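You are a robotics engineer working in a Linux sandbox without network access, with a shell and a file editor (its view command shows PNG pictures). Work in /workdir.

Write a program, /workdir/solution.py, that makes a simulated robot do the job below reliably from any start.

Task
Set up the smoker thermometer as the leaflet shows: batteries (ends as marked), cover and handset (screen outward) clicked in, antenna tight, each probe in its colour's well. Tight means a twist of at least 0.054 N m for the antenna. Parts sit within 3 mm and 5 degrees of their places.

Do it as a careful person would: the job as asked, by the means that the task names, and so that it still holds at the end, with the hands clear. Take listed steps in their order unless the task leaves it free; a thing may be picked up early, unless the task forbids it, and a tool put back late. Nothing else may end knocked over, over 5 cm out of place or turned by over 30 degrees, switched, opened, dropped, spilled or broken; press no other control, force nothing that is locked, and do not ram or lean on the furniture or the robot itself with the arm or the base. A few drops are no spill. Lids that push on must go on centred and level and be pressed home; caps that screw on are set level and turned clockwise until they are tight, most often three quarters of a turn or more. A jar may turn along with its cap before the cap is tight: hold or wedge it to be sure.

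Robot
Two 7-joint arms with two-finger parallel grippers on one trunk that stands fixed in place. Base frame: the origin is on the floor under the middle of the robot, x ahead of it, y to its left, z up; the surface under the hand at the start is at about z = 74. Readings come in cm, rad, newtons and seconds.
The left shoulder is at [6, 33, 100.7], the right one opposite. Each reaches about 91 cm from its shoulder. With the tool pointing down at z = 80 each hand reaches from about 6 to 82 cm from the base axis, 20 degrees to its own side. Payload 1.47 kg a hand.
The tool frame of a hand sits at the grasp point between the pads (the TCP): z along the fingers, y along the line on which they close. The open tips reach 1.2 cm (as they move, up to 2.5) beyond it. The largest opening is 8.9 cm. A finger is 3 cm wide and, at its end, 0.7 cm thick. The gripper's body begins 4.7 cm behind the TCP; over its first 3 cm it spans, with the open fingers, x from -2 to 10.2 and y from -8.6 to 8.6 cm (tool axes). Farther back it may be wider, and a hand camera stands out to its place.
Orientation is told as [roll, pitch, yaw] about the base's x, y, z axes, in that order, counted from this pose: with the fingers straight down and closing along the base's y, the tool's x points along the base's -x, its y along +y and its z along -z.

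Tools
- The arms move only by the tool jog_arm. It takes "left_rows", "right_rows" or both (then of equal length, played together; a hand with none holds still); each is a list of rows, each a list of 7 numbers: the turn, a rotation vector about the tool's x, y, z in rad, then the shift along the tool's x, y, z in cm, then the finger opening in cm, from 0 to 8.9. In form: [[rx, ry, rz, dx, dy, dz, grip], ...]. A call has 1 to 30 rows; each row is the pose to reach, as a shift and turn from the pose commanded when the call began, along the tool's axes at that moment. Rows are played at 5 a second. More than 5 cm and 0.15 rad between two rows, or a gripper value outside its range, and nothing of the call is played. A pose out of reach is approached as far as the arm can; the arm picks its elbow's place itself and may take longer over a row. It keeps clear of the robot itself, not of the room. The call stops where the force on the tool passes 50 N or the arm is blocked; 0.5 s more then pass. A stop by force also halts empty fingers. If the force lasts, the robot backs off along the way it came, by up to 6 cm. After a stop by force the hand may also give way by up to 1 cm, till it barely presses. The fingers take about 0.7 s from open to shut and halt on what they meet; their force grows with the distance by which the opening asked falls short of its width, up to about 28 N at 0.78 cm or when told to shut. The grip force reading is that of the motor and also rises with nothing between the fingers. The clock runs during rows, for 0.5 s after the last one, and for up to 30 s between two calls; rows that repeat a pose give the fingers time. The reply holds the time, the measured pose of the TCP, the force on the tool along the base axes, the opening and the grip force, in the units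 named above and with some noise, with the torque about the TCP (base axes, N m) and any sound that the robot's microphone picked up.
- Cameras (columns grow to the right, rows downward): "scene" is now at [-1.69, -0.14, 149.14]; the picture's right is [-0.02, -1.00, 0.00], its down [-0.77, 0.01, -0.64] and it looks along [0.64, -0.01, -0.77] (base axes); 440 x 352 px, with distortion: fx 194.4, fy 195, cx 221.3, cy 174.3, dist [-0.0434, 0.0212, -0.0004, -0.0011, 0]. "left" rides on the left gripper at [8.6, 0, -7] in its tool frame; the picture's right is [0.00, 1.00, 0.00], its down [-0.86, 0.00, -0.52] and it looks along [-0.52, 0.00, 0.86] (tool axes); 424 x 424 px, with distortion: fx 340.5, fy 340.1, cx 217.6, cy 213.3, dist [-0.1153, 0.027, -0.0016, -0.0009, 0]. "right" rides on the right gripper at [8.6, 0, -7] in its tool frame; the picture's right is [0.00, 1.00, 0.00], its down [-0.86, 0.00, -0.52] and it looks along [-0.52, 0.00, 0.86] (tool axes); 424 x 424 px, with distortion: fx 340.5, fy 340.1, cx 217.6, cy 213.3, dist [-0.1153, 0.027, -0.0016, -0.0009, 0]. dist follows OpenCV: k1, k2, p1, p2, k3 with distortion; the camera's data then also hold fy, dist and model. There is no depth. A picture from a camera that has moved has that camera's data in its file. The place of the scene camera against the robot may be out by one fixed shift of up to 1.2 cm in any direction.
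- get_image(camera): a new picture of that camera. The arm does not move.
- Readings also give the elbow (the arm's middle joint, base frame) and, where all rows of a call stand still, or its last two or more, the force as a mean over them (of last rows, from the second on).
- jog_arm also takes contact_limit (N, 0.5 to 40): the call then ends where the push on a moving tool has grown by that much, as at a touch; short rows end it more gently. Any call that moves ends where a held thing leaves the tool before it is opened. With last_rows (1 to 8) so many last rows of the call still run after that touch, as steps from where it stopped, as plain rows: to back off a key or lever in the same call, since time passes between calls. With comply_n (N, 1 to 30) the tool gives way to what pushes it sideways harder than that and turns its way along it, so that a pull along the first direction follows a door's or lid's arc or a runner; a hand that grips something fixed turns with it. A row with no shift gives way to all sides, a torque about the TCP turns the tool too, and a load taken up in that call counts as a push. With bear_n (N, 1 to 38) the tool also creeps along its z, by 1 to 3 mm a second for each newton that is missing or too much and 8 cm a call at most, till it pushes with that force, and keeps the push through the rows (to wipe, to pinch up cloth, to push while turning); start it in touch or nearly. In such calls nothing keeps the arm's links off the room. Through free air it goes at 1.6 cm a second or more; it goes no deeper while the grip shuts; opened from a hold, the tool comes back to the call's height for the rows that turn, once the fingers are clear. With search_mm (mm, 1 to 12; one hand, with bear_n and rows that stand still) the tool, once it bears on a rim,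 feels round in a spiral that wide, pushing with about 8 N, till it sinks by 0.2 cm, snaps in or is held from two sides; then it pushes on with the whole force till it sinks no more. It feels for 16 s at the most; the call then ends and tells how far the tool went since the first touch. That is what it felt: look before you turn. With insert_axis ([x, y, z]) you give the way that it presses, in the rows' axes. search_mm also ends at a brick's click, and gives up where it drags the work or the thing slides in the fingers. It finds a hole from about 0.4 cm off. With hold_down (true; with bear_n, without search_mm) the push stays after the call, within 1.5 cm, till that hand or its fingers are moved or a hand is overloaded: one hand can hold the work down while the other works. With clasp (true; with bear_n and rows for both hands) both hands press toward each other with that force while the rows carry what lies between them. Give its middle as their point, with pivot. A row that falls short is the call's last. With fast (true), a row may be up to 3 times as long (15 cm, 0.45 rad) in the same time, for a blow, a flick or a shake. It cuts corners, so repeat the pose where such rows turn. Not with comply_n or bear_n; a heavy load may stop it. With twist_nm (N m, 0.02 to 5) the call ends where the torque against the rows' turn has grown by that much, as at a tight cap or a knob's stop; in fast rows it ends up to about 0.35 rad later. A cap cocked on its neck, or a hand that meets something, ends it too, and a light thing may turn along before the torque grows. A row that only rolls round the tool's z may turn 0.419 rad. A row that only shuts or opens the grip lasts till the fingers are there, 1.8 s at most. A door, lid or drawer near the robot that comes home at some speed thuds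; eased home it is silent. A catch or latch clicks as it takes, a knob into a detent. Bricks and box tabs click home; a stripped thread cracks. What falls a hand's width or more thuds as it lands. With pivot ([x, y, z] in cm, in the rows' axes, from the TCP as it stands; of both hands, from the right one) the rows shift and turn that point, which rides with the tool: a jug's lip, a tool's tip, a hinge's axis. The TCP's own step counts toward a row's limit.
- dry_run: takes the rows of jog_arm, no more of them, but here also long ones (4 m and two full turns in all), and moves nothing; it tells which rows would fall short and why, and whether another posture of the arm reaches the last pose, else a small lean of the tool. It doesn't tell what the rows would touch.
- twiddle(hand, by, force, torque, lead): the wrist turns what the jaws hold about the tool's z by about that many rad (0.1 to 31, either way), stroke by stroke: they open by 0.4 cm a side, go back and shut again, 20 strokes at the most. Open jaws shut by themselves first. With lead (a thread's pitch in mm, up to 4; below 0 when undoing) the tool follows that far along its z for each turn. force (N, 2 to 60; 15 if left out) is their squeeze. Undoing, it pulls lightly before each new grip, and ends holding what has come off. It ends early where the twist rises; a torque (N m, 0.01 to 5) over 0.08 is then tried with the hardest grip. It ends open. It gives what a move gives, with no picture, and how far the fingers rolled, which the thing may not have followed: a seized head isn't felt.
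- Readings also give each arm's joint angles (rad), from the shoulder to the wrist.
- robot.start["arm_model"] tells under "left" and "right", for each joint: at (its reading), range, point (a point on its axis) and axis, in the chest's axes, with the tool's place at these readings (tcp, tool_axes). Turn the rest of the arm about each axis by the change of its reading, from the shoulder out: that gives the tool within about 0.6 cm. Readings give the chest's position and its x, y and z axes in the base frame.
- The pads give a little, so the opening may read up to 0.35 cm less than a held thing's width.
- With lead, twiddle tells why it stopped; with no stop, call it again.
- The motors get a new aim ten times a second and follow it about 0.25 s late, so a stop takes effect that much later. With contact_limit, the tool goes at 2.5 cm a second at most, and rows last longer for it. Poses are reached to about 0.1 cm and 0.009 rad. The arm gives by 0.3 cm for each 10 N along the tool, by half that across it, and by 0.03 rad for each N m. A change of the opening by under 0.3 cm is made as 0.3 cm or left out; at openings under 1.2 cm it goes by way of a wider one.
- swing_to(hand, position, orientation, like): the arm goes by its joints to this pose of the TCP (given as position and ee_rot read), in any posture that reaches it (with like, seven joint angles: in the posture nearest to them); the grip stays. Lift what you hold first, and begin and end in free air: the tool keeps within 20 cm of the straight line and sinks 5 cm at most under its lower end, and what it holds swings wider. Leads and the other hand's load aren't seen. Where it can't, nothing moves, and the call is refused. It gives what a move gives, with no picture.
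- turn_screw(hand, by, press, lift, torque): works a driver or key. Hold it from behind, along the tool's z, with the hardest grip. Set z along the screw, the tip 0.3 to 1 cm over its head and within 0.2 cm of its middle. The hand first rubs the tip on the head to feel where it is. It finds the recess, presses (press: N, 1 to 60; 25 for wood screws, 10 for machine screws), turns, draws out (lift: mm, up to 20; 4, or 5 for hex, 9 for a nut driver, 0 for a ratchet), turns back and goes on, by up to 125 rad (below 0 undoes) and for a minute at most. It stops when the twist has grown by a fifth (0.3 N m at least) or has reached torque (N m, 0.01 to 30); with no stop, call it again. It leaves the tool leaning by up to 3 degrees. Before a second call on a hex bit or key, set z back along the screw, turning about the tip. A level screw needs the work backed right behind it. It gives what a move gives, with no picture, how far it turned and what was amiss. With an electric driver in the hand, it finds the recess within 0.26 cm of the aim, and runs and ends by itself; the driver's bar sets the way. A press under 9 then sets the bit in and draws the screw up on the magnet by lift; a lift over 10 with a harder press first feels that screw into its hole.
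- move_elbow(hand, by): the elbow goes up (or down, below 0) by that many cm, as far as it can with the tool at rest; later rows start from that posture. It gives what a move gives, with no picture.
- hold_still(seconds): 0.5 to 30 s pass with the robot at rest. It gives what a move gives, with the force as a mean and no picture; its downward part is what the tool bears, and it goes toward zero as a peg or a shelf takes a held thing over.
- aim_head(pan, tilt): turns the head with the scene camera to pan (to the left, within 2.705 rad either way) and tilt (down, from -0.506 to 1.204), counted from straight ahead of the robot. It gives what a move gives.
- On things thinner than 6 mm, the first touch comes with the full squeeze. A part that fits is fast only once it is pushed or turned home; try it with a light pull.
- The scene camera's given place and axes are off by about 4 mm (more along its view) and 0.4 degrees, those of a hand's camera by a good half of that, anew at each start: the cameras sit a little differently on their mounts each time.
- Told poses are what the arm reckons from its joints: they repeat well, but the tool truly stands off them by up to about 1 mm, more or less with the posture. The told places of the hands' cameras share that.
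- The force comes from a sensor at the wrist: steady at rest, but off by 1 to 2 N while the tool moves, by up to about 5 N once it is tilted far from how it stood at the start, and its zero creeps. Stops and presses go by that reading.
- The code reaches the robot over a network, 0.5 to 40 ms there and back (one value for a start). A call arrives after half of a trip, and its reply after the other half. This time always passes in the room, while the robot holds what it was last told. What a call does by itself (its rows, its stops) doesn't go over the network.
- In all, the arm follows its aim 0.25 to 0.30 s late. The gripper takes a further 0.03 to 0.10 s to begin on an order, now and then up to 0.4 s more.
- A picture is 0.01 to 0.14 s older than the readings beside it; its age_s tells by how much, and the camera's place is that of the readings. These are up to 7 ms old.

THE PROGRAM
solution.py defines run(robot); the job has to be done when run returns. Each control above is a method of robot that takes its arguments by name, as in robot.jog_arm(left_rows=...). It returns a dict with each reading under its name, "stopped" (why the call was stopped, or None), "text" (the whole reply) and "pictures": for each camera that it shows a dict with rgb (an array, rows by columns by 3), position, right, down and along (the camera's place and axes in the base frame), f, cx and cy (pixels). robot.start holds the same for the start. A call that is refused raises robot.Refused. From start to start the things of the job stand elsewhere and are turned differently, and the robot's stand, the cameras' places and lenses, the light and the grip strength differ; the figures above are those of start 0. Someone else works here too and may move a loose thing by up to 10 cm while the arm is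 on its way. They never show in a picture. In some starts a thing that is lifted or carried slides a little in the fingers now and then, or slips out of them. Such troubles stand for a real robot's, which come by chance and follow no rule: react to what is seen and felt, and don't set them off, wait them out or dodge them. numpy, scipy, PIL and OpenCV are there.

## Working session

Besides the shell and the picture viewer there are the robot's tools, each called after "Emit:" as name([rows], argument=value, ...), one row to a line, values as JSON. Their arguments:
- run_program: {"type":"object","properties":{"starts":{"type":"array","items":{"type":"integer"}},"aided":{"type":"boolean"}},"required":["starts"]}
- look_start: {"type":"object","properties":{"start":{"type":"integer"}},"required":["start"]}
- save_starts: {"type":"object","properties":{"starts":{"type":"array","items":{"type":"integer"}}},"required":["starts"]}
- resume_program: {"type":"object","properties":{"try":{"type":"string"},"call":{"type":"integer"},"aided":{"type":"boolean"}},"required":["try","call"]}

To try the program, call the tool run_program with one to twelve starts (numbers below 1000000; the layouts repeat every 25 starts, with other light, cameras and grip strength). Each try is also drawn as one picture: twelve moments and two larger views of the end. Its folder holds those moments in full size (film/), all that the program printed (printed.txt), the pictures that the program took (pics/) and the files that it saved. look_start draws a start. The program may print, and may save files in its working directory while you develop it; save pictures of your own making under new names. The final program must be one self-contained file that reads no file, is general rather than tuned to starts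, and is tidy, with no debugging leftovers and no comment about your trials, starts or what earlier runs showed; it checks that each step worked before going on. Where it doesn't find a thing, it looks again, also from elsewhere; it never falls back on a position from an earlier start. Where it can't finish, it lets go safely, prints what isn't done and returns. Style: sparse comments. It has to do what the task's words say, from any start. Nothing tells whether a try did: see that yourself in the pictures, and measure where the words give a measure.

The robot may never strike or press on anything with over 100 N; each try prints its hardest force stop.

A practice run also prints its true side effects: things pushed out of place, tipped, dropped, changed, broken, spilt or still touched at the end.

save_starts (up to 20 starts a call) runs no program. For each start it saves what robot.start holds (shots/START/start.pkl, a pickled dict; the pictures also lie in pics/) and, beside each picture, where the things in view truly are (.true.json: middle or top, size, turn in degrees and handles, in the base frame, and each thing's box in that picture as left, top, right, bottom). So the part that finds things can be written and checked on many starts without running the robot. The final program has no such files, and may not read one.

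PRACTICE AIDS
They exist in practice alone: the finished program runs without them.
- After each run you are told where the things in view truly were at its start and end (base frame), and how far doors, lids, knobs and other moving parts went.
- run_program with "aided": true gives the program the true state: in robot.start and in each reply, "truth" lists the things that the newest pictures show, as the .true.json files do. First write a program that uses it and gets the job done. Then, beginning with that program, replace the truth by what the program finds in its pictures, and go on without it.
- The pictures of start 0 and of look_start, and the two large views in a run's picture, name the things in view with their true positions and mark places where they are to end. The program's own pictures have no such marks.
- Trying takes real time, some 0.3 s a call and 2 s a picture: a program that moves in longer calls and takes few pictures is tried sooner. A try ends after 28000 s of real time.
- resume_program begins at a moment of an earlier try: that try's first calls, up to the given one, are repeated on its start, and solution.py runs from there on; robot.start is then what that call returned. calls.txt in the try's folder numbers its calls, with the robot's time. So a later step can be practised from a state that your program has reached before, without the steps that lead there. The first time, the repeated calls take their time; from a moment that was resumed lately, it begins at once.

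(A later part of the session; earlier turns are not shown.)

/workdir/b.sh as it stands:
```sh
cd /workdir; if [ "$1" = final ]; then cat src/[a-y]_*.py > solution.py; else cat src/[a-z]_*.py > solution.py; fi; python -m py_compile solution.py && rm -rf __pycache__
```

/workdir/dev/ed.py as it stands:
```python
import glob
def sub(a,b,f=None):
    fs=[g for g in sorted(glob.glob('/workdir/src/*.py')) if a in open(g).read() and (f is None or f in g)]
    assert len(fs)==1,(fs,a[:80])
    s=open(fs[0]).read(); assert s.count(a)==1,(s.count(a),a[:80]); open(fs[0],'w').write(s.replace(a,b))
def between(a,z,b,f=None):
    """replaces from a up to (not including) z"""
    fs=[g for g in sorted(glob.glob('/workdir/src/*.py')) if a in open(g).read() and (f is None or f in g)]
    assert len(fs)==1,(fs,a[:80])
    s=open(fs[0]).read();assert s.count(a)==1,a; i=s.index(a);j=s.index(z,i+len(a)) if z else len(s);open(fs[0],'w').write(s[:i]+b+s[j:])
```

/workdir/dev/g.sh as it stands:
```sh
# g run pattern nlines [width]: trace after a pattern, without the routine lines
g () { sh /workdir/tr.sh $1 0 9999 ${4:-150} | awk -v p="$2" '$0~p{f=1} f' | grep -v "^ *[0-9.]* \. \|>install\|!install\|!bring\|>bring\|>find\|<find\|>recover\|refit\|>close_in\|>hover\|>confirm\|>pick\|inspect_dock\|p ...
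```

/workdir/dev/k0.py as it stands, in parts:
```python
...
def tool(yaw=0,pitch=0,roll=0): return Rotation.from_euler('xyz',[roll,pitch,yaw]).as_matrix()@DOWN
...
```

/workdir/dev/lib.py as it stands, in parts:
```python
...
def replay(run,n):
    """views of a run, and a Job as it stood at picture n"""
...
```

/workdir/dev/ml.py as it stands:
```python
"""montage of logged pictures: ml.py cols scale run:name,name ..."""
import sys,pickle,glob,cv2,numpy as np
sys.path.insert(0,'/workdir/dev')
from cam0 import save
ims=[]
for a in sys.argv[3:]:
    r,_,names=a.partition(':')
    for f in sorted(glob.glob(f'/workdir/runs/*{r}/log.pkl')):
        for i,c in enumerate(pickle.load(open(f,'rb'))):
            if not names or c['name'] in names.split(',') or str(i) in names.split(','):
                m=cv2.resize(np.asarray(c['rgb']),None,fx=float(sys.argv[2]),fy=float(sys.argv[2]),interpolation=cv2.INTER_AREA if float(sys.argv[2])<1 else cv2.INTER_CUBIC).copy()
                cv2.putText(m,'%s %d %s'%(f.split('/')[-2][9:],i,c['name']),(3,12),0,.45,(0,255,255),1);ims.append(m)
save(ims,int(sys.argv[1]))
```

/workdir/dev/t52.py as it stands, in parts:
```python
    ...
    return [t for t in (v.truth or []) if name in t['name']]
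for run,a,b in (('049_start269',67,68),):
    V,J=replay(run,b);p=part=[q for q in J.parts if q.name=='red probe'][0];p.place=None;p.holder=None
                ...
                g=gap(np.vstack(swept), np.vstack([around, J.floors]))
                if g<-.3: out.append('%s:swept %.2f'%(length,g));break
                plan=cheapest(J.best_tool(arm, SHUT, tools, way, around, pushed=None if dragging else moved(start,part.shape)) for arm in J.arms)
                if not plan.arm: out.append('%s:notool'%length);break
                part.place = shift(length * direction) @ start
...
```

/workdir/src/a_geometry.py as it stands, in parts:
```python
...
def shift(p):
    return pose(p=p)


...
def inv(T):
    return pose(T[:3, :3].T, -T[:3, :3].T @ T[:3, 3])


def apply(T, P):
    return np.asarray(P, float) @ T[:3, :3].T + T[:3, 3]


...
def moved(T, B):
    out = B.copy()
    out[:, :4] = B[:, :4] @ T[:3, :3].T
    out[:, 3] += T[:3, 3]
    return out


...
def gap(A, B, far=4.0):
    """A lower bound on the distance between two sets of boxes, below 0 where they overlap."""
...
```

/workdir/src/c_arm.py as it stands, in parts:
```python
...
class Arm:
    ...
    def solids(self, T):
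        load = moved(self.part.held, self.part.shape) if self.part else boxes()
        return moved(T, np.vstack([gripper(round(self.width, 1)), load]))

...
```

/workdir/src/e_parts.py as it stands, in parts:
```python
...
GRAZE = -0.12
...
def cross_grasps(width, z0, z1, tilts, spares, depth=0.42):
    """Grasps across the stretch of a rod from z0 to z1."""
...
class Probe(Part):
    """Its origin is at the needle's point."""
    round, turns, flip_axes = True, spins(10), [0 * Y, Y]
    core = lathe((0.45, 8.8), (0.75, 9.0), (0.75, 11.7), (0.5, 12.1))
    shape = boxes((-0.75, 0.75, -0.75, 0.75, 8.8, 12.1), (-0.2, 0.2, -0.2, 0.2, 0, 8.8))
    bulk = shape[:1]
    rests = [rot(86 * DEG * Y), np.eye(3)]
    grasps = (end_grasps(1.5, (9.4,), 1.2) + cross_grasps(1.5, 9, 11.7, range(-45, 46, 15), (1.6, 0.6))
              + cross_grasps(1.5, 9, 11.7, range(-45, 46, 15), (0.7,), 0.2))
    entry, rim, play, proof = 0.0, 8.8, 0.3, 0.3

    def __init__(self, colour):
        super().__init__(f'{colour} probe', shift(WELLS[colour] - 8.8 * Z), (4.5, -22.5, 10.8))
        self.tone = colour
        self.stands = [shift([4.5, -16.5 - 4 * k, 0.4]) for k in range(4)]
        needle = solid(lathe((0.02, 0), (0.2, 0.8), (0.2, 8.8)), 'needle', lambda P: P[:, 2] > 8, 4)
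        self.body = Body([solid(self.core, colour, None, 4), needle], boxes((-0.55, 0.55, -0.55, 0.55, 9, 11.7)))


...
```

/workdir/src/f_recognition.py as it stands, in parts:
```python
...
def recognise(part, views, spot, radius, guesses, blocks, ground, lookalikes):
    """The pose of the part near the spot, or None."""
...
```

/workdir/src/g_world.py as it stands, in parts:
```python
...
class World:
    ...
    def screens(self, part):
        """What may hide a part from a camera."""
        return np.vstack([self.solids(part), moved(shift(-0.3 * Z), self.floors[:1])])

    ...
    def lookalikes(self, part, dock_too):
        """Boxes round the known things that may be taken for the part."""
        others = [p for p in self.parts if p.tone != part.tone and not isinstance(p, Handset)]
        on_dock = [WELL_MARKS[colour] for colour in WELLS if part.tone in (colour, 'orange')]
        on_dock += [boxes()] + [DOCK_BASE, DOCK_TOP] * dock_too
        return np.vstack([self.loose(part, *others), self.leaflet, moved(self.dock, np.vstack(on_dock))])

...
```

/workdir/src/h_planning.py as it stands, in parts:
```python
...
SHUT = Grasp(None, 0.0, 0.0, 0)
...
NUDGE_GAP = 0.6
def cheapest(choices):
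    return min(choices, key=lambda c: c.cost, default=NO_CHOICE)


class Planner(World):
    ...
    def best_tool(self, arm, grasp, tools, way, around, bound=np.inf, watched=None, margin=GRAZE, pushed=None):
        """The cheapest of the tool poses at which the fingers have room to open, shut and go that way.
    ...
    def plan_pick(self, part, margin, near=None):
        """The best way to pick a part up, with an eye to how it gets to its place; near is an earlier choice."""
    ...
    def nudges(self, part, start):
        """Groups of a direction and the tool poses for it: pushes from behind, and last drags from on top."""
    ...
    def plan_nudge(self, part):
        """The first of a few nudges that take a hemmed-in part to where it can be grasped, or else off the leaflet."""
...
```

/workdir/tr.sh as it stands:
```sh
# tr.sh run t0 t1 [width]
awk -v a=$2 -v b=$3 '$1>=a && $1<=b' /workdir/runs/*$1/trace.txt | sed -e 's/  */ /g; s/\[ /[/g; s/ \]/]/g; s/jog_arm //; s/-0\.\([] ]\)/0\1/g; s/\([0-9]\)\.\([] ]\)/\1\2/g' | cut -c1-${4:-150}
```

Emit:
run_program(starts=[269,319,301,315,530,531,532,533,534,535,536,537], aided=true)

```text
start 269: the program ran to its end; ended at 1020 s after 579 calls; force stops 0; side effects: none; picture: runs/056_start269/film.png
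truly, at the start (base frame, cm): red probe middle [68.7, -21.0, 81.6], turned -90.0 degrees; yellow probe middle [68.7, -29.0, 81.6], turned -90.0 degrees; green probe middle [68.7, -17.0, 81.6], turned -90.0 degrees; blue probe middle [68.7, -25.0, 81.6], turned -90.0 degrees; battery middle [55.2, 23.1, 75.9], turned -19.0 degrees; battery middle [62.1, 17.0, 76.3], turned 90.0 degrees; battery middle [77.0, -3.0, 74.7], turned 91.0 degrees; battery cover middle [69.9, 25.6, 76.3], turned 44.0 degrees; antenna middle [72.7, 17.0, 79.1], turned -90.0 degrees; handset middle [53.6, -2.2, 76.1], turned 13.0 degrees; thermometer dock middle [64.2, -0.5, 80.4], turned -90.0 degrees; cream prep board middle [64.2, -0.5, 79.2], turned -90.0 degrees
truly, at the end (base frame, cm): red probe middle [68.4, -1.7, 82.9], turned 166.0 degrees; yellow probe middle [68.5, -4.6, 82.9], turned -19.0 degrees; green probe middle [68.5, -7.5, 82.9], turned -80.0 degrees; blue probe middle [68.6, -10.4, 82.9], turned -79.0 degrees; battery cover middle [64.0, 4.1, 78.4], turned 91.0 degrees; antenna middle [68.0, 9.4, 81.9], turned -89.0 degrees; handset middle [61.2, -6.3, 81.9], turned -89.0 degrees
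the battery slipped; trying again
the antenna slipped; trying again
the red probe slipped; trying again
t 1020 cpu 98 pics 96 calls 483

start 319: the program ran to its end; ended at 985 s after 561 calls; force stops 0; side effects: none; picture: runs/056_start319/film.png
truly, at the start (base frame, cm): red probe middle [68.7, -21.0, 81.6], turned -90.0 degrees; yellow probe middle [68.7, -29.0, 81.6], turned -90.0 degrees; green probe middle [68.7, -17.0, 81.6], turned -90.0 degrees; blue probe middle [68.7, -25.0, 81.6], turned -90.0 degrees; battery middle [55.2, 23.1, 75.9], turned -19.0 degrees; battery middle [62.1, 17.0, 76.3], turned 90.0 degrees; battery middle [77.0, -3.0, 74.7], turned 91.0 degrees; battery cover middle [69.9, 25.6, 76.3], turned 44.0 degrees; antenna middle [72.7, 17.0, 79.1], turned -90.0 degrees; handset middle [53.6, -2.2, 76.1], turned 13.0 degrees
truly, at the end (base frame, cm): red probe middle [68.3, -1.2, 82.9], turned 76.0 degrees; yellow probe middle [68.3, -4.1, 82.9], turned -9.0 degrees; green probe middle [68.3, -7.1, 82.9], turned -98.0 degrees; blue probe middle [68.5, -9.9, 82.9], turned -69.0 degrees; battery cover middle [63.8, 4.5, 78.4], turned 91.0 degrees; antenna middle [67.7, 9.9, 81.9], turned 51.0 degrees; handset middle [61.1, -5.9, 81.9], turned -89.0 degrees
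the battery slipped; trying again
the fingers missed the battery; trying again
the red probe slipped; trying again
t 985 cpu 88 pics 90 calls 469

start 301: the program ran to its end; ended at 964 s after 608 calls; force stops 0; side effects: none; picture: runs/056_start301/film.png
truly, at the start (base frame, cm): red probe middle [63.7, -26.0, 81.6], turned -90.0 degrees; yellow probe middle [63.7, -34.0, 81.6], turned -90.0 degrees; green probe middle [63.7, -22.0, 81.6], turned -90.0 degrees; blue probe middle [63.7, -30.0, 81.6], turned -90.0 degrees; battery middle [40.6, 5.3, 74.7], turned -72.0 degrees; battery middle [78.0, 27.7, 74.7], turned -42.0 degrees; battery middle [75.1, -5.4, 74.7], turned -92.0 degrees; battery cover middle [51.9, 22.4, 76.3], turned -23.0 degrees; antenna middle [67.7, 12.0, 79.1], turned -90.0 degrees; handset middle [57.0, -34.5, 76.1], turned 95.0 degrees; thermometer dock middle [59.2, -5.5, 80.4], turned -90.0 degrees
truly, at the end (base frame, cm): red probe middle [63.4, -6.5, 82.9], turned -134.0 degrees; yellow probe middle [63.5, -9.4, 82.9], turned -108.0 degrees; green probe middle [63.6, -12.3, 82.9], turned -99.0 degrees; blue probe middle [63.7, -15.2, 82.9], turned -89.0 degrees; battery cover middle [59.0, -0.7, 78.4], turned 91.0 degrees; antenna middle [62.8, 4.7, 81.9], turned 49.0 degrees; handset middle [56.2, -11.1, 81.9], turned -88.0 degrees
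the battery slipped; trying again
the red probe slipped; trying again
t 964 cpu 61 pics 102 calls 505

start 315: the program ran to its end; ended at 1008 s after 525 calls; force stops 0; side effects: none; picture: runs/056_start315/film.png
truly, at the start (base frame, cm): red probe middle [63.7, -21.0, 81.6], turned -90.0 degrees; yellow probe middle [63.7, -29.0, 81.6], turned -90.0 degrees; green probe middle [63.7, -17.0, 81.6], turned -90.0 degrees; blue probe middle [63.7, -25.0, 81.6], turned -90.0 degrees; battery middle [49.4, 15.9, 75.9], turned -135.0 degrees; battery middle [65.4, 27.8, 75.9], turned -164.0 degrees; battery middle [64.8, 16.6, 75.9], turned -90.0 degrees; battery cover middle [54.3, 28.8, 76.3], turned -61.0 degrees; antenna middle [67.7, 17.0, 79.1], turned -90.0 degrees; handset middle [54.8, -15.4, 76.1], turned -104.0 degrees; thermometer dock middle [59.2, -0.5, 80.4], turned -90.0 degrees; cream prep board middle [59.2, -0.5, 79.2], turned -90.0 degrees
truly, at the end (base frame, cm): red probe middle [63.7, -21.0, 81.6], turned -90.0 degrees; yellow probe middle [63.7, -29.0, 81.6], turned -90.0 degrees; green probe middle [63.7, -17.0, 81.6], turned -90.0 degrees; blue probe middle [63.7, -25.0, 81.6], turned -90.0 degrees; battery middle [49.6, 15.7, 75.9], turned -135.0 degrees; battery middle [93.0, 42.2, 74.7], turned 150.0 degrees; battery middle [64.5, 16.6, 75.9], turned -90.0 degrees; battery cover middle [54.3, 28.8, 76.3], turned -61.0 degrees; antenna middle [67.7, 17.0, 79.1], turned -90.0 degrees; handset middle [54.8, -15.4, 76.1], turned -104.0 degrees
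the battery slipped; trying again
no way to grasp the battery; trying again
no way to grasp the battery; trying again
Stopped: the battery is nowhere to be seen. Not done: battery, battery, battery, cover, antenna, red probe, yellow probe, green probe, blue probe, handset.
t 1008 cpu 177 pics 138 calls 387

start 530: the program ran to its end; ended at 930 s after 549 calls; force stops 0; side effects: none; picture: runs/056_start530/film.png
truly, at the start (base frame, cm): red probe middle [68.7, -26.0, 81.6], turned -90.0 degrees; battery middle [62.2, 11.2, 76.3], turned 92.0 degrees; battery middle [52.7, 15.5, 75.9], turned 93.0 degrees; battery middle [74.3, 6.6, 75.9], turned 35.0 degrees; battery cover middle [75.0, 25.2, 75.7], turned -173.0 degrees; antenna middle [72.7, 12.0, 79.1], turned -90.0 degrees; handset middle [63.1, -27.1, 76.1], turned 6.0 degrees
truly, at the end (base frame, cm): red probe middle [68.6, -6.9, 82.9], turned 172.0 degrees; yellow probe middle [68.6, -9.7, 82.9], turned -70.0 degrees; green probe middle [68.6, -12.6, 82.9], turned -91.0 degrees; blue probe middle [68.6, -15.5, 82.9], turned -90.0 degrees; battery cover middle [64.3, -0.9, 78.4], turned 90.0 degrees; antenna middle [68.3, 4.4, 81.9], turned -85.0 degrees; handset middle [61.3, -11.2, 81.9], turned -90.0 degrees
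the battery slipped; trying again
the fingers missed the battery; trying again
can't make out how the antenna lies in the fingers; trying again
the red probe slipped; trying again
the fingers met something on the way to the red probe; trying again
the red probe is not where it was; trying again
t 930 cpu 70 pics 98 calls 449

start 531: the program ran to its end; ended at 826 s after 475 calls; force stops 0; side effects: none; picture: runs/056_start531/film.png
truly, at the start (base frame, cm): red probe middle [68.7, -21.0, 81.6], turned -90.0 degrees; yellow probe middle [68.7, -29.0, 81.6], turned -90.0 degrees; green probe middle [68.7, -17.0, 81.6], turned -90.0 degrees; blue probe middle [68.7, -25.0, 81.6], turned -90.0 degrees; battery middle [59.3, 22.0, 75.9], turned 69.0 degrees; battery middle [57.0, 29.8, 75.9], turned 130.0 degrees; battery middle [74.3, 1.6, 75.9], turned 177.0 degrees; battery cover middle [75.1, 31.2, 75.7], turned -77.0 degrees; antenna middle [72.7, 17.0, 79.1], turned -90.0 degrees; handset middle [60.4, -15.2, 76.1], turned -85.0 degrees; thermometer dock middle [64.2, -0.5, 80.4], turned -90.0 degrees; cream prep board middle [64.2, -0.5, 79.2], turned -90.0 degrees
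truly, at the end (base frame, cm): red probe middle [68.7, -21.0, 81.6], turned -90.0 degrees; yellow probe middle [68.7, -29.0, 81.6], turned -90.0 degrees; green probe middle [68.7, -17.0, 81.6], turned -90.0 degrees; blue probe middle [68.7, -25.0, 81.6], turned -90.0 degrees; battery cover middle [64.1, 4.1, 78.4], turned -90.0 degrees; antenna middle [81.4, -2.7, 74.8], turned -4.0 degrees; handset middle [60.4, -15.2, 76.1], turned -85.0 degrees
the battery slipped; trying again
the battery is not where it was; trying again
the antenna is not where it was; trying again
the antenna is not where it was; trying again
no way to grasp the antenna; trying again
no way to grasp the antenna; trying again
no way to grasp the antenna; trying again
no way to grasp the antenna; trying again
no way to grasp the antenna; trying again
no way to grasp the antenna; trying again
Stopped: no way to grasp the antenna. Not done: antenna, red probe, yellow probe, green probe, blue probe, handset.
t 826 cpu 129 pics 119 calls 356

start 532: the program ran to its end; ended at 978 s after 581 calls; force stops 0; side effects: none; picture: runs/056_start532/film.png
truly, at the start (base frame, cm): red probe middle [68.7, -21.0, 81.6], turned -90.0 degrees; yellow probe middle [68.7, -29.0, 81.6], turned -90.0 degrees; green probe middle [68.7, -17.0, 81.6], turned -90.0 degrees; blue probe middle [68.7, -25.0, 81.6], turned -90.0 degrees; battery middle [52.4, 23.5, 75.9], turned -17.0 degrees; battery middle [62.1, 17.0, 76.3], turned 90.0 degrees; battery middle [65.2, 18.2, 75.9], turned 102.0 degrees; battery cover middle [65.0, 29.2, 75.8], turned -6.0 degrees; antenna middle [72.7, 17.0, 79.1], turned -90.0 degrees; handset middle [55.9, -27.7, 76.1], turned -107.0 degrees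; thermometer dock middle [64.2, -0.5, 80.4], turned -90.0 degrees; cream prep board middle [64.2, -0.5, 79.2], turned -90.0 degrees
truly, at the end (base frame, cm): red probe middle [68.5, -1.9, 82.9], turned 104.0 degrees; yellow probe middle [68.5, -4.8, 82.9], turned -130.0 degrees; green probe middle [68.6, -7.7, 82.9], turned -89.0 degrees; blue probe middle [68.5, -10.6, 82.9], turned -79.0 degrees; battery cover middle [64.2, 3.9, 78.4], turned -90.0 degrees; antenna middle [68.2, 9.2, 81.9], turned 67.0 degrees; handset middle [61.2, -6.4, 81.9], turned -91.0 degrees
the battery slipped; trying again
the fingers missed the cover; trying again
the cover slipped; trying again
the antenna slipped; trying again
the antenna slipped; trying again
the red probe slipped; trying again
the handset slipped; trying again
t 978 cpu 90 pics 112 calls 469

start 533: the program ran to its end; ended at 1025 s after 592 calls; force stops 0; side effects: none; picture: runs/056_start533/film.png
truly, at the start (base frame, cm): battery middle [70.6, 21.5, 75.9], turned 154.0 degrees; battery middle [57.1, 12.0, 76.3], turned 90.0 degrees; battery middle [62.1, 12.0, 76.3], turned -90.0 degrees; battery cover middle [58.2, 22.4, 76.3], turned 83.0 degrees; antenna middle [67.7, 12.0, 79.1], turned -90.0 degrees; handset middle [46.0, -32.2, 75.8], turned 102.0 degrees; thermometer dock middle [59.2, -5.5, 80.4], turned -90.0 degrees; cream prep board middle [59.2, -5.5, 79.2], turned -90.0 degrees
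truly, at the end (base frame, cm): red probe middle [63.2, -6.8, 82.9], turned 156.0 degrees; yellow probe middle [63.3, -9.7, 82.9], turned -109.0 degrees; green probe middle [63.3, -12.6, 82.9], turned -89.0 degrees; blue probe middle [63.4, -15.4, 82.9], turned -89.0 degrees; battery cover middle [58.9, -0.9, 78.4], turned -90.0 degrees; antenna middle [62.8, 4.5, 81.9], turned -88.0 degrees; handset middle [56.0, -11.2, 81.9], turned -89.0 degrees
the battery slipped; trying again
the battery slipped; trying again
the fingers missed the battery; trying again
the battery is not where it was; trying again
the antenna slipped; trying again
the red probe slipped; trying again
t 1025 cpu 112 pics 106 calls 485

start 534: the program ran to its end; ended at 1334 s after 731 calls; force stops 0; side effects: none; picture: runs/056_start534/film.png
truly, at the start (base frame, cm): red probe middle [63.7, -21.0, 81.6], turned -90.0 degrees; yellow probe middle [63.7, -29.0, 81.6], turned -90.0 degrees; green probe middle [63.7, -17.0, 81.6], turned -90.0 degrees; blue probe middle [63.7, -25.0, 81.6], turned -90.0 degrees; battery middle [50.1, 24.0, 75.9], turned 97.0 degrees; battery middle [57.1, 17.0, 76.3], turned 90.0 degrees; battery middle [69.8, -3.1, 75.9], turned -87.0 degrees; battery cover middle [58.2, 28.9, 75.8], turned -178.0 degrees; antenna middle [67.7, 17.0, 79.1], turned -90.0 degrees; handset middle [46.4, -13.2, 75.9], turned 91.0 degrees; thermometer dock middle [59.2, -0.5, 80.4], turned -90.0 degrees; cream prep board middle [59.2, -0.5, 79.2], turned -90.0 degrees
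truly, at the end (base frame, cm): red probe middle [63.2, -1.0, 82.9], turned 167.0 degrees; yellow probe middle [63.3, -3.9, 82.9], turned -178.0 degrees; green probe middle [63.5, -6.9, 82.9], turned -88.0 degrees; blue probe middle [63.5, -9.6, 82.9], turned -109.0 degrees; battery cover middle [58.8, 4.8, 78.4], turned 92.0 degrees; antenna middle [62.6, 10.2, 81.9], turned -171.0 degrees; handset middle [56.1, -5.6, 81.9], turned -88.0 degrees
the battery slipped; trying again
the fingers met something on the way to the battery; trying again
the fingers missed the battery; trying again
the red probe slipped; trying again
t 1334 cpu 276 pics 124 calls 605

start 535: the program ran to its end; ended at 861 s after 494 calls; force stops 0; side effects: none; picture: runs/056_start535/film.png
truly, at the start (base frame, cm): red probe middle [63.7, -26.0, 81.6], turned -90.0 degrees; yellow probe middle [63.7, -34.0, 81.6], turned -90.0 degrees; green probe middle [63.7, -22.0, 81.6], turned -90.0 degrees; blue probe middle [63.7, -30.0, 81.6], turned -90.0 degrees; battery middle [62.0, 21.5, 75.9], turned 107.0 degrees; battery middle [68.6, 24.1, 75.9], turned 163.0 degrees; battery middle [68.2, 18.8, 75.9], turned -14.0 degrees; battery cover middle [49.0, 21.0, 75.8], turned -94.0 degrees; antenna middle [67.7, 12.0, 79.1], turned -90.0 degrees; handset middle [48.8, -21.6, 76.1], turned 143.0 degrees; thermometer dock middle [59.2, -5.5, 80.4], turned -90.0 degrees; cream prep board middle [59.2, -5.5, 79.2], turned -90.0 degrees
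truly, at the end (base frame, cm): red probe middle [63.5, -6.9, 82.9], turned 106.0 degrees; yellow probe middle [63.5, -9.7, 82.9], turned -120.0 degrees; green probe middle [63.4, -12.7, 82.9], turned -90.0 degrees; blue probe middle [63.5, -15.6, 82.9], turned -90.0 degrees; battery cover middle [59.1, -0.9, 78.4], turned -90.0 degrees; antenna middle [63.1, 4.4, 81.9], turned -73.0 degrees; handset middle [56.2, -11.3, 81.9], turned -90.0 degrees
the battery slipped; trying again
the antenna is not where it was; trying again
the red probe slipped; trying again
t 862 cpu 63 pics 83 calls 409

start 536: the program ran to its end; ended at 907 s after 491 calls; force stops 0; side effects: none; picture: runs/056_start536/film.png
truly, at the start (base frame, cm): red probe middle [63.7, -16.0, 81.6], turned -90.0 degrees; yellow probe middle [63.7, -24.0, 81.6], turned -90.0 degrees; green probe middle [63.7, -12.0, 81.6], turned -90.0 degrees; blue probe middle [63.7, -20.0, 81.6], turned -90.0 degrees; battery middle [48.3, 28.5, 75.9], turned -54.0 degrees; battery middle [57.1, 22.0, 76.3], turned 90.0 degrees; battery middle [69.3, 13.6, 75.9], turned 93.0 degrees; battery cover middle [68.6, 33.7, 75.8], turned -166.0 degrees; antenna middle [67.7, 22.0, 79.1], turned -90.0 degrees; handset middle [48.8, -0.8, 76.1], turned -4.0 degrees; thermometer dock middle [59.2, 4.5, 80.4], turned -90.0 degrees; cream prep board middle [59.2, 4.5, 79.2], turned -90.0 degrees
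truly, at the end (base frame, cm): red probe middle [69.0, -18.3, 75.9], turned -150.0 degrees; yellow probe middle [63.9, -23.9, 81.6], turned -90.0 degrees; green probe middle [63.8, -11.9, 81.6], turned -91.0 degrees; blue probe middle [63.9, -19.9, 81.6], turned -90.0 degrees; battery cover middle [59.2, 9.0, 78.4], turned -90.0 degrees; antenna middle [63.2, 14.4, 81.9], turned -89.0 degrees; handset middle [48.9, -0.8, 76.1], turned -4.0 degrees
the battery slipped; trying again
the antenna slipped; trying again
the red probe slipped; trying again
no way to grasp the red probe; trying again
no way to grasp the red probe; trying again
no way to grasp the red probe; trying again
no way to grasp the red probe; trying again
no way to grasp the red probe; trying again
no way to grasp the red probe; trying again
no way to grasp the red probe; trying again
Stopped: no way to grasp the red probe. Not done: red probe, yellow probe, green probe, blue probe, handset.
t 907 cpu 185 pics 123 calls 368

start 537: the program ran to its end; ended at 1122 s after 666 calls; force stops 0; side effects: none; picture: runs/056_start537/film.png
truly, at the start (base frame, cm): red probe middle [63.7, -11.0, 81.6], turned -90.0 degrees; yellow probe middle [63.7, -19.0, 81.6], turned -90.0 degrees; green probe middle [63.7, -7.0, 81.6], turned -90.0 degrees; blue probe middle [63.7, -15.0, 81.6], turned -90.0 degrees; battery middle [64.6, 37.7, 75.9], turned -88.0 degrees; battery middle [70.4, 34.6, 75.9], turned 116.0 degrees; battery middle [70.6, 8.2, 75.9], turned -95.0 degrees; battery cover middle [56.1, 40.6, 76.3], turned 124.0 degrees; antenna middle [67.7, 27.0, 79.1], turned -90.0 degrees; handset middle [47.3, 0.0, 76.1], turned 165.0 degrees; thermometer dock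 middle [59.2, 9.5, 80.4], turned -90.0 degrees; cream prep board middle [59.2, 9.5, 79.2], turned -90.0 degrees
truly, at the end (base frame, cm): red probe middle [63.3, 8.4, 82.9], turned -135.0 degrees; yellow probe middle [63.3, 5.5, 82.9], turned -140.0 degrees; green probe middle [63.3, 2.6, 82.9], turned -89.0 degrees; blue probe middle [63.4, -0.2, 82.9], turned -79.0 degrees; battery cover middle [58.9, 14.3, 78.4], turned 91.0 degrees; antenna middle [62.9, 19.6, 81.9], turned -170.0 degrees; handset middle [56.1, 3.9, 81.9], turned -89.0 degrees
the battery slipped; trying again
the cover is not where it was; trying again
the red probe slipped; trying again
the red probe is not where it was; trying again
the red probe is not where it was; trying again
the fingers met something on the way to the red probe; trying again
the fingers met something on the way to the red probe; trying again
the fingers met something on the way to the red probe; trying again
t 1122 cpu 127 pics 124 calls 541
```

```bash
cd /workdir; . dev/g.sh; g 056_start531 "INJECT drop antenna" 26; echo; g 056_start536 "INJECT drop red" 22
```

```text
 334.9 INJECT drop antenna u 0.19
p51  339.8 <line_up T([68.17 9.44 85.36] z[0 0 -1]) 
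 343.8 <try_spot None 2.36
 343.8 >draw_out left -0.60
 345.1 <draw_out True 
 350.0 >feel_round left
 367.1 <try_spot None 0.74
 367.1 >draw_out left -0.60
 368.4 <draw_out True 
 373.7 >feel_round left
 390.8 <try_spot None 0.52
 390.8 >press left 5 0.50
 394.0 <press False 
 394.0 <insert True 
 394.0 <bring left 
 394.0 >let_go left 1.00
 396.7 >screw antenna
p52  398.8 !screw Trouble('the antenna is not where it was')
p53  401.1 >inspect antenna [68.19 9.48 81.87] [T([68.2 9.47 77.97] z[0 0 1])]
p54  402.5 <inspect False None
p55 p56  407.8 >inspect antenna [80.1 3.81 74.79] [T([81.34 7.5 75] z[-0.32 -0.95 -0.05])]
p57 p58  412.7 <inspect True T([81.28 7.49 74.9] z[-0.32 -0.95 0])
 412.7 <plan_pick Choice(12.3 right T([78.13 -3.02 77.27] z[0.11 0.71 -0.7]) open 1.9) 
 412.7 <plan_nudge [Choice(6.4 left T([80.26 9.21 77.11] z[0.4 0.14 -0.91]) open 0.0),[-1.81 -5.3 0],False] 
p59  418.2 <confirm None T([81.24 7.47 75.13] z[-0.31 -0.95 -0.06])
 424.4 <close_in True 

 492.2 INJECT drop red probe u 0.19
 495.7 !line_up Slipped('the red probe slipped')
p50  500.1 >inspect red probe [63.8 -17.96 86.12] [T([63.79 -11.99 75.65] z[0 0 1]),T([63.8 -15.99 75.67] x[1 0 0] z[0 0 1]),T([63.8 -19.99 75.68
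p51 p52  510.0 <inspect False None
 510.0 >inspect red probe [63.79 -11.96 86.1] [T([63.79 -11.99 75.65] z[0 0 1])]
 510.0 <inspect False None
 510.0 >inspect red probe [63.79 -15.96 86.12] [T([63.8 -15.99 75.67] z[0 0 1])]
 510.0 <inspect False None
 510.0 >inspect red probe [63.8 -19.96 86.13] [T([63.8 -19.99 75.68] z[0 0 1])]
 510.0 <inspect False None
 510.0 >inspect red probe [63.8 -23.96 86.14] [T([63.81 -23.99 75.69] z[0 0 1])]
 510.0 <inspect False None
p53  513.3 >inspect red probe [66.79 -14.72 76]
p54 p55  526.5 <inspect True T([72.04 -23.59 75.91] z[-0.5 0.87 0])
 526.5 >inspect red probe [66.82 -14.54 75.89]
p56 p57  541.5 <inspect True T([71.78 -23.64 74.95] z[-0.49 0.87 0.06])
 541.5 >inspect red probe [66.64 -14.57 75.63]
p58 p59  552.8 <inspect False None
 552.8 !pick Trouble('no way to grasp the red probe')
p60  557.2 >inspect red probe [63.8 -17.96 86.12] [T([63.79 -11.99 75.65] z[0 0 1]),T([63.8 -15.99 75.67] x[1 0 0] z[0 0 1]),T([63.8 -19.99 75.68
p61 p62  568.1 <inspect False None
 568.1 >inspect red probe [63.79 -11.96 86.1] [T([63.79 -11.99 75.65] z[0 0 1])]
```

```bash
cd /workdir; . dev/g.sh; g 056_start531 "^ *424.4" 16; cd dev; rm -f ../v/a.png; python ml.py 4 0.75 056_start531:57,59,60,61,63,65 056_start536:54,55
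```

```text
 424.4 <close_in True 
 431.0 >inspect antenna [78.4 -0.96 74.89] [T([79.62 2.74 75.13] z[-0.31 -0.95 -0.06])]
p60 p61  436.9 <inspect True T([79.86 2.64 74.9] z[0.06 -1 0])
 436.9 <plan_pick Choice(23.3 left T([79.93 3.75 76.66] z[0.5 0.03 -0.87]) open 8.7) 
 436.9 <plan_nudge [Choice(4.1 right T([80.1 -7.72 77.11] z[0.31 0.28 -0.91]) open 0.0),[-0.33 5.59 0],False] 
p62  449.5 !nudge Trouble('the antenna is not where it was')
 449.5 !pick Trouble('the antenna is not where it was')
p63 p64 p65 p66  467.6 >inspect antenna [79.99 -0.83 76]
p67 p68  472.1 <inspect True T([79.84 2.69 74.9] z[0.06 -1 0])
 472.1 <plan_pick Choice(23.3 left T([79.91 3.8 76.66] z[0.5 0.03 -0.87]) open 8.7) 
 472.1 <plan_nudge [Choice(4.0 right T([80.06 -7.67 77.11] z[0.31 0.28 -0.91]) open 0.0),[-0.33 5.59 0],False] 
p69  485.2 <confirm None T([79.84 2.69 74.9] z[0.06 -1 0])
 491.2 <close_in True 
 499.9 >inspect antenna [79.9 1.6 74.9] [T([79.67 5.49 74.9] z[0.06 -1 0])]
p70 p71  507.9 <inspect True T([79.25 3.7 74.9] z[0.1 -0.99 0])
 507.9 <plan_pick Choice(21.8 left T([78.63 5.29 77.41] z[0.19 -0.24 -0.95]) open 2.4) 
```

View /workdir/v/a.png

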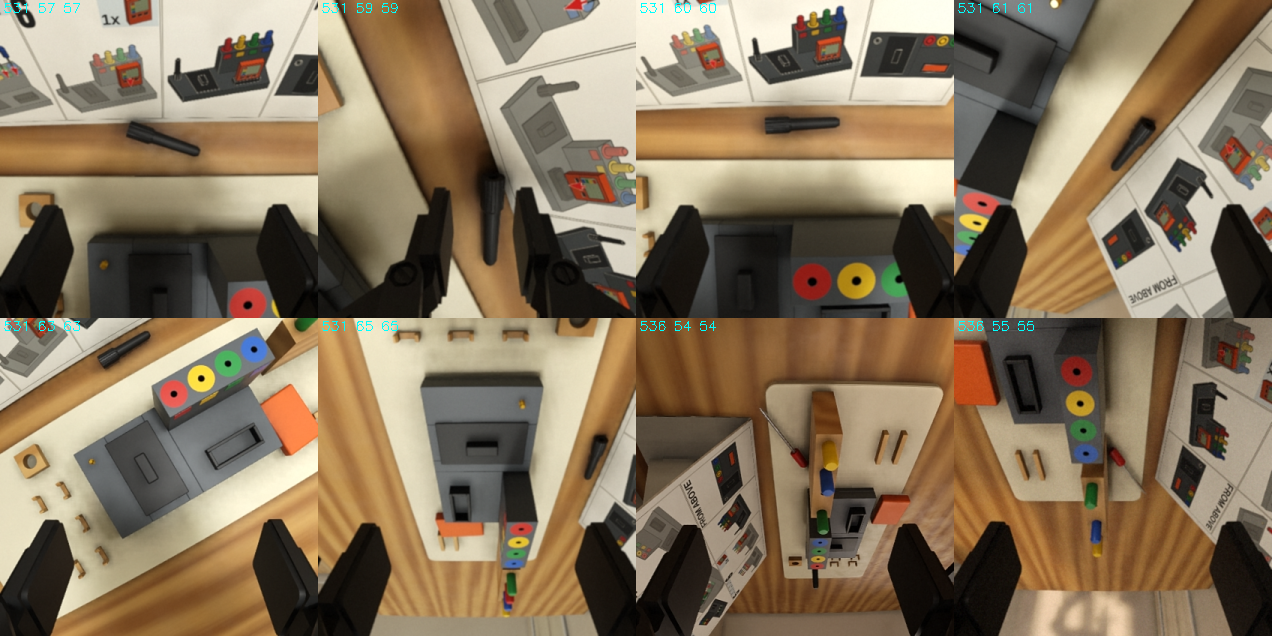

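```bash
cd /workdir; . dev/g.sh; g 056_start531 "^ *507.9" 22; cd dev; cat > t65.py <<'E'
from lib import *
V,J=replay('056_start536',56);p=[q for q in J.parts if q.name=='red probe'][0]
start=p.place=recognise(p,V[54:56],np.array([66.8,-14.5,75.9]),4,[],J.screens(p),J.ground,J.lookalikes(p,False))
print((inv(J.board)@start).round(2),apply(inv(J.board)@start,p.middle),apply(inv(J.board),J.leaflet[0,3]),J.leaflet[1,1])
around=J.solids(p);print('gap',gap(moved(start,p.bulk),around))
for dragging, ways in J.nudges(p,start):
    for direction,tools in ways:
        out=[]
        for length in (1.5,3,5,8):
            way = (3 if dragging else length + NUDGE_GAP) * direction
            swept = [moved(shift(u * direction) @ start, p.bulk) for u in np.arange(length + 0.6)]
            g=gap(np.vstack(swept), np.vstack([around, J.floors]))
            if g<-.3: out.append('%s:swept %.2f'%(length,g));break
            plan=cheapest(J.best_tool(arm, SHUT, tools, way, around, pushed=None if dragging else moved(start,p.shape)) for arm in J.arms)
            if not plan.arm: out.append('%s:notool'%length);break
            out.append('%s:%.1f'%(length,plan.cost))
        print(dragging,direction,len(tools),out)
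for d in (0,1,2,3,4):
    print([ '%.0f'%J.plan_pick(setattr(p,'place',shift([d,e,0])@start) or p,.1).cost for e in (-9,-6,-3,0,3,6)])
E
python t65.py
```

```text
p71  507.9 <inspect True T([79.25 3.7 74.9] z[0.1 -0.99 0])
 507.9 <plan_pick Choice(21.8 left T([78.63 5.29 77.41] z[0.19 -0.24 -0.95]) open 2.4) 
 507.9 <plan_nudge [Choice(3.2 right T([79.93 -6.64 77.11] z[0.3 0.29 -0.91]) open 0.0),[-0.37 3.58 0],False] 
p72  514.5 <confirm None T([79.19 3.73 74.9] z[0.1 -1 0])
 520.7 <close_in True 
 525.7 >inspect antenna [79.26 2.83 74.9] [T([78.88 6.71 74.9] z[0.1 -1 0])]
p73 p74  533.6 <inspect True T([80.89 4.04 74.9] z[0.03 -1 0])
 533.6 <plan_pick Choice(9.2 right T([80.73 -21.41 77.35] z[0.14 0.5 -0.85]) open 2.9) 
 533.6 <plan_nudge [Choice(2.9 left T([79.16 6.74 76.93] z[0.41 -0.26 -0.88]) open 0.0),[0.03 -5.6 0],False] 
p75  571.8 <close_in True 
 578.1 >inspect antenna [81.04 -4.85 74.9] [T([80.92 -0.96 74.9] z[0.03 -1 0])]
p76 p77  584.4 <inspect True T([81.61 -6.38 74.8] z[-0.02 1 -0.04])
 584.4 >inspect antenna [81.54 -2.48 74.63]
p78 p79  601.2 <inspect True T([81.78 1.05 74.74] z[-0.09 -0.99 -0.05])
 601.2 >inspect antenna [81.43 -2.83 74.54]
p80 p81  616.2 <inspect True T([81.91 1.32 74.9] z[-0.09 -1 0])
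 616.2 !pick Trouble('no way to grasp the antenna')
p82  622.2 >inspect antenna [81.57 -2.56 74.9] [T([81.91 1.32 74.9] z[-0.09 -1 0])]
p83 p84  629.4 <inspect True T([81.91 1.3 74.9] z[-0.09 -1 0])
 629.4 >inspect antenna [81.55 -2.58 74.9]
p85 p86  642.7 <inspect True T([81.67 1.04 74.83] z[-0.09 -0.99 -0.05])
 642.7 >inspect antenna [81.31 -2.84 74.65]
[[  0.    -0.87  -0.5   12.73]
 [  0.    -0.5    0.87 -28.11]
 [ -1.    -0.     0.     0.62]
 [  0.     0.     0.     1.  ]] [  7.524 -19.054   0.628] [23.438 -4.936 11.024] [ 0.034  0.999 -0.003]
gap 0.1509664684985519
False [-0.5    0.866 -0.   ] 10296 ['1.5:swept -0.85']
False [ 0.5   -0.866  0.   ] 10008 ['1.5:notool']
False [1.    0.001 0.   ] 10008 ['1.5:notool']
False [-0.001  1.    -0.   ] 10004 ['1.5:notool']
False [ 0.034  0.999 -0.   ] 10004 ['1.5:notool']
False [-1.    -0.001 -0.   ] 10004 ['1.5:swept -1.38']
False [ 0.001 -1.     0.   ] 10008 ['1.5:notool']
False [-0.034 -0.999  0.   ] 10008 ['1.5:notool']
True [ 0.866  0.5   -0.   ] 12396 ['1.5:notool']
True [-0.866 -0.5    0.   ] 12396 ['1.5:swept -1.38']
['inf', 'inf', 'inf', 'inf', 'inf', 'inf']
['inf', 'inf', 'inf', 'inf', 'inf', 'inf']
['18', 'inf', 'inf', 'inf', 'inf', 'inf']
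['18', 'inf', 'inf', 'inf', 'inf', 'inf']
['18', 'inf', 'inf', '18', 'inf', '20']
```

```bash
cd /workdir; PYTHONPATH=dev python - <<'E'
from ed import *
sub('''              + cross_grasps(1.5, 9, 11.7, range(-45, 46, 15), (0.7,), 0.2))
''','''              + cross_grasps(1.5, 9, 11.7, range(-45, 46, 15), (0.7,), 0.2))
    grasps += [g._replace(cost=g.cost + 6) for g in cross_grasps(0.4, 0.6, 8.2, (0, 10, -10), (1.8,), 0.36)]
''')
E
cd dev; cat > t66.py <<'E'
from lib import *
def truth(v,name):
    return [t for t in (v.truth or []) if name in t['name']]
for run,a,b in (('056_start536',54,55),('049_start269',67,68)):
    V,J=replay(run,b+1);p=[q for q in J.parts if q.name=='red probe'][0];p.place=None;p.holder=None
    spot=np.array(truth(V[a],'red')[0]['centre'])
    p.place=recognise(p,[V[a],V[b]],spot,6,[],J.screens(p),J.ground,J.lookalikes(p,False))
    print(run,(inv(J.board)@p.place)[:3,2:].T)
    c=J.plan_pick(p,GRAZE);print(c.cost,c.arm and (c.arm.side,c.grasp.width,c.tool[:3,2:].T))
    if not c.arm: r=J.plan_nudge(p);print(r and (r[0].cost,r[1],r[2]))
E
python t66.py; grep -l "no way to grasp the .* probe" ../runs/0[45]*/printed.txt
```

```text
056_start536 [[ -0.498   0.867   0.001]
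 [ 12.733 -28.113   0.618]]
26.93863957276659 ('right', 0.4, array([[ -0.086,   0.149,  -0.985],
       [ 70.852, -21.53 ,  78.224]]))
049_start269 [[  0.459   0.888  -0.022]
 [ 10.433 -13.382  -0.193]]
inf None
(np.float64(10.434661658199268), array([ 0.744,  8.568, -0.   ]), False)
../runs/047_start258/printed.txt
../runs/048_start271/printed.txt
../runs/048_start276/printed.txt
../runs/049_start266/printed.txt
../runs/049_start269/printed.txt
../runs/050_start283/printed.txt
../runs/050_start287/printed.txt
../runs/050_start289/printed.txt
../runs/053_start494/printed.txt
../runs/056_start531/printed.txt
../runs/056_start536/printed.txt
```

```bash
cd /workdir; sh b.sh
```

```text
(no output)
```

Emit:
run_program(starts=[536,283,287,289], aided=true)

```text
start 536: the program ran to its end; ended at 1302 s after 451 calls; force stops 0; side effects: none; picture: runs/057_start536/film.png
truly, at the start (base frame, cm): red probe middle [63.7, -16.0, 81.6], turned -90.0 degrees; yellow probe middle [63.7, -24.0, 81.6], turned -90.0 degrees; green probe middle [63.7, -12.0, 81.6], turned -90.0 degrees; blue probe middle [63.7, -20.0, 81.6], turned -90.0 degrees; battery middle [48.3, 28.5, 75.9], turned -54.0 degrees; battery middle [57.1, 22.0, 76.3], turned 90.0 degrees; battery middle [69.3, 13.6, 75.9], turned 93.0 degrees; battery cover middle [68.6, 33.7, 75.8], turned -166.0 degrees; antenna middle [67.7, 22.0, 79.1], turned -90.0 degrees; handset middle [48.8, -0.8, 76.1], turned -4.0 degrees; thermometer dock middle [59.2, 4.5, 80.4], turned -90.0 degrees; cream prep board middle [59.2, 4.5, 79.2], turned -90.0 degrees
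truly, at the end (base frame, cm): red probe middle [72.2, -23.2, 74.7], turned -3.0 degrees; yellow probe middle [63.7, -24.0, 81.6], turned -90.0 degrees; green probe middle [63.7, -12.0, 81.6], turned -90.0 degrees; blue probe middle [63.7, -20.0, 81.6], turned -90.0 degrees; battery cover middle [59.2, 9.0, 78.4], turned -91.0 degrees; antenna middle [63.2, 14.3, 81.9], turned -101.0 degrees; handset middle [48.8, -0.8, 76.1], turned -4.0 degrees
the battery slipped; trying again
the antenna slipped; trying again
the red probe slipped; trying again
no way to grasp the red probe; trying again
no way to grasp the red probe; trying again
the fingers missed the red probe; trying again
no way to grasp the red probe; trying again
no way to grasp the red probe; trying again
no way to grasp the red probe; trying again
no way to grasp the red probe; trying again
Stopped: no way to grasp the red probe. Not done: red probe, yellow probe, green probe, blue probe, handset.
t 1302 cpu 1844 pics 104 calls 347

start 283: the program ran to its end; ended at 1036 s after 557 calls; force stops 0; side effects: none; picture: runs/057_start283/film.png
truly, at the start (base frame, cm): red probe middle [63.7, -26.0, 81.6], turned -90.0 degrees; yellow probe middle [63.7, -34.0, 81.6], turned -90.0 degrees; green probe middle [63.7, -22.0, 81.6], turned -90.0 degrees; blue probe middle [63.7, -30.0, 81.6], turned -90.0 degrees; battery middle [70.6, 21.5, 75.9], turned 154.0 degrees; battery middle [57.1, 12.0, 76.3], turned 90.0 degrees; battery middle [62.1, 12.0, 76.3], turned -90.0 degrees; battery cover middle [58.2, 22.4, 76.3], turned 83.0 degrees; antenna middle [67.7, 12.0, 79.1], turned -90.0 degrees; handset middle [46.0, -32.2, 75.8], turned 102.0 degrees
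truly, at the end (base frame, cm): red probe middle [63.4, -6.7, 82.9], turned -134.0 degrees; yellow probe middle [63.4, -9.7, 82.9], turned -179.0 degrees; green probe middle [63.4, -12.6, 82.9], turned -89.0 degrees; blue probe middle [63.4, -15.4, 82.9], turned -89.0 degrees; battery cover middle [59.0, -0.9, 78.4], turned -89.0 degrees; antenna middle [62.9, 4.4, 81.9], turned -89.0 degrees; handset middle [56.1, -11.3, 81.9], turned -89.0 degrees
the battery slipped; trying again
the antenna slipped; trying again
the red probe slipped; trying again
t 1036 cpu 124 pics 94 calls 462

start 287: the program ran to its end; ended at 1338 s after 746 calls; force stops 1, the hardest at 50 N; side effects: none; picture: runs/057_start287/film.png
truly, at the start (base frame, cm): red probe middle [63.7, -11.0, 81.6], turned -90.0 degrees; yellow probe middle [63.7, -19.0, 81.6], turned -90.0 degrees; green probe middle [63.7, -7.0, 81.6], turned -90.0 degrees; blue probe middle [63.7, -15.0, 81.6], turned -90.0 degrees; battery middle [64.6, 37.7, 75.9], turned -88.0 degrees; battery middle [70.4, 34.6, 75.9], turned 116.0 degrees; battery middle [70.6, 8.2, 75.9], turned -95.0 degrees; battery cover middle [56.2, 40.5, 76.3], turned 124.0 degrees; antenna middle [67.7, 27.0, 79.1], turned -90.0 degrees; handset middle [47.3, 0.0, 76.1], turned 165.0 degrees
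truly, at the end (base frame, cm): red probe middle [63.3, 8.3, 82.9], turned 44.0 degrees; yellow probe middle [63.3, 5.4, 82.9], turned -32.0 degrees; green probe middle [63.2, 2.5, 82.9], turned -88.0 degrees; blue probe middle [63.2, -0.4, 82.9], turned -79.0 degrees; battery cover middle [59.0, 14.2, 78.4], turned 89.0 degrees; antenna middle [63.1, 19.5, 81.9], turned 3.0 degrees; handset middle [56.0, 3.9, 81.9], turned -91.0 degrees
the battery slipped; trying again
the battery slipped; trying again
the cover is not where it was; trying again
the cover is not where it was; trying again
the cover slipped; trying again
the antenna slipped; trying again
the red probe slipped; trying again
t 1338 cpu 152 pics 132 calls 614

start 289: the program ran to its end; ended at 889 s after 503 calls; force stops 0; side effects: none; picture: runs/057_start289/film.png
truly, at the start (base frame, cm): red probe middle [68.7, -26.0, 81.6], turned -90.0 degrees; yellow probe middle [68.7, -34.0, 81.6], turned -90.0 degrees; green probe middle [68.7, -22.0, 81.6], turned -90.0 degrees; blue probe middle [68.7, -30.0, 81.6], turned -90.0 degrees; battery middle [61.3, 11.6, 75.9], turned -13.0 degrees; battery middle [55.2, 19.0, 75.9], turned 41.0 degrees; battery middle [67.1, 12.0, 76.3], turned -90.0 degrees; battery cover middle [64.2, 24.7, 75.8], turned -164.0 degrees; antenna middle [72.7, 12.0, 79.1], turned -90.0 degrees; handset middle [58.6, -33.1, 76.1], turned -99.0 degrees; thermometer dock middle [64.2, -5.5, 80.4], turned -90.0 degrees
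truly, at the end (base frame, cm): red probe middle [68.3, -6.8, 82.9], turned -106.0 degrees; yellow probe middle [68.3, -9.7, 82.9], turned -132.0 degrees; green probe middle [68.3, -12.6, 82.9], turned -90.0 degrees; blue probe middle [68.4, -15.5, 82.9], turned -90.0 degrees; battery cover middle [64.0, -1.0, 78.4], turned -90.0 degrees; antenna middle [68.0, 4.3, 81.9], turned -91.0 degrees; handset middle [61.1, -11.3, 81.9], turned -90.0 degrees
the battery slipped; trying again
the cover is not where it was; trying again
the antenna slipped; trying again
the red probe slipped; trying again
t 889 cpu 83 pics 92 calls 411
```

```bash
cd /workdir; . dev/g.sh; g 057_start536 "INJECT drop red" 200 | grep -v "inspect red probe \[63\|inspect False" | head -34; echo; grep -n "passed\|50 N\|force on the tool [^c]" runs/057_start287/trace.txt | cut -c1-260 | head
```

```text
 500.7 INJECT drop red probe u 0.19
 504.2 !line_up Slipped('the red probe slipped')
p57  520.2 >inspect red probe [72.26 -19.89 76]
p58  525.6 <inspect True T([71.81 -29.32 74.75] z[0.06 1 0])
 525.6 >inspect red probe [72.43 -18.89 74.75]
p59 p60  562.7 <inspect True T([72.26 -29.36 74.2] z[0.02 1 0.06])
 562.7 >inspect red probe [72.44 -18.93 74.82]
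p61 p62  602.3 <inspect True T([71.96 -29.36 74.75] z[0.05 1 0])
 602.3 !pick Trouble('no way to grasp the red probe')
p63  633.5 >inspect red probe [72.5 -18.92 74.75] [T([71.96 -29.36 74.75] z[0.05 1 0])]
p64 p65  641.9 <inspect True T([71.97 -29.37 74.75] z[0.05 1 0])
 641.9 >inspect red probe [72.52 -18.94 74.75]
p66 p67  685.3 <inspect True T([71.83 -29.41 75.24] z[0.06 1 -0.04])
 685.3 <plan_pick Choice(25.0 right T([72.32 -28.17 77.47] z[-0.16 0.14 -0.98]) open 2.2) 
p68  688.5 <confirm None T([71.98 -29.43 74.97] z[0.05 1 -0.02])
 688.5 >inspect red probe [72.48 -19 74.79]
p69 p70  733.5 <inspect True T([72.02 -29.36 74.75] z[0.05 1 0])
 733.5 !pick Trouble('no way to grasp the red probe')
p71  765.1 >inspect red probe [72.52 -18.93 74.75] [T([72.02 -29.36 74.75] z[0.05 1 0])]
p72 p73  772.2 <inspect True T([71.88 -29.37 75.57] z[0.06 1 -0.08])
 772.2 <plan_pick Choice(23.5 right T([71.99 -27.61 77.76] z[0.01 0.09 -1]) open 2.2) 
p74  775.6 <confirm None T([71.97 -29.36 75.5] z[0.05 1 -0.07])
 775.6 <plan_pick Choice(24.4 right T([72.5 -26.85 77.61] z[-0.17 0.11 -0.98]) open 2.2) 
 782.2 <close_in True 
 782.2 >take right red probe grasp T([72.5 -26.85 77.61] z[-0.17 0.11 -0.98])
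 785.5 !pick Trouble('the fingers missed the red probe')
p75  791.9 >inspect red probe [72.47 -18.95 74.77] [T([71.97 -29.36 75.5] z[0.05 1 -0.07])]
p76 p77  798.6 <inspect True T([71.83 -29.27 74.75] z[0.06 1 0])
 798.6 >inspect red probe [72.43 -18.84 74.75]
p78 p79  839.3 <inspect True T([72 -29.34 74.75] z[0.05 1 0])
 839.3 >inspect red probe [72.52 -18.91 74.75]
p80 p81  882.8 <inspect True T([71.98 -29.38 74.75] z[0.05 1 0])
 882.8 !pick Trouble('no way to grasp the red probe')
p82  917.7 >inspect red probe [72.46 -18.94 74.75] [T([71.98 -29.38 74.75] z[0.05 1 0])]

516: 395.5      . jog_arm l 2  p[59.61 14.04 82.43] w0.00 F[0.6 0.  3.2] stopped in row 2 (left hand): the force on the tool passed its limit at 50 N (the readings are from after the stop); the commanded pose is now the mea 
```

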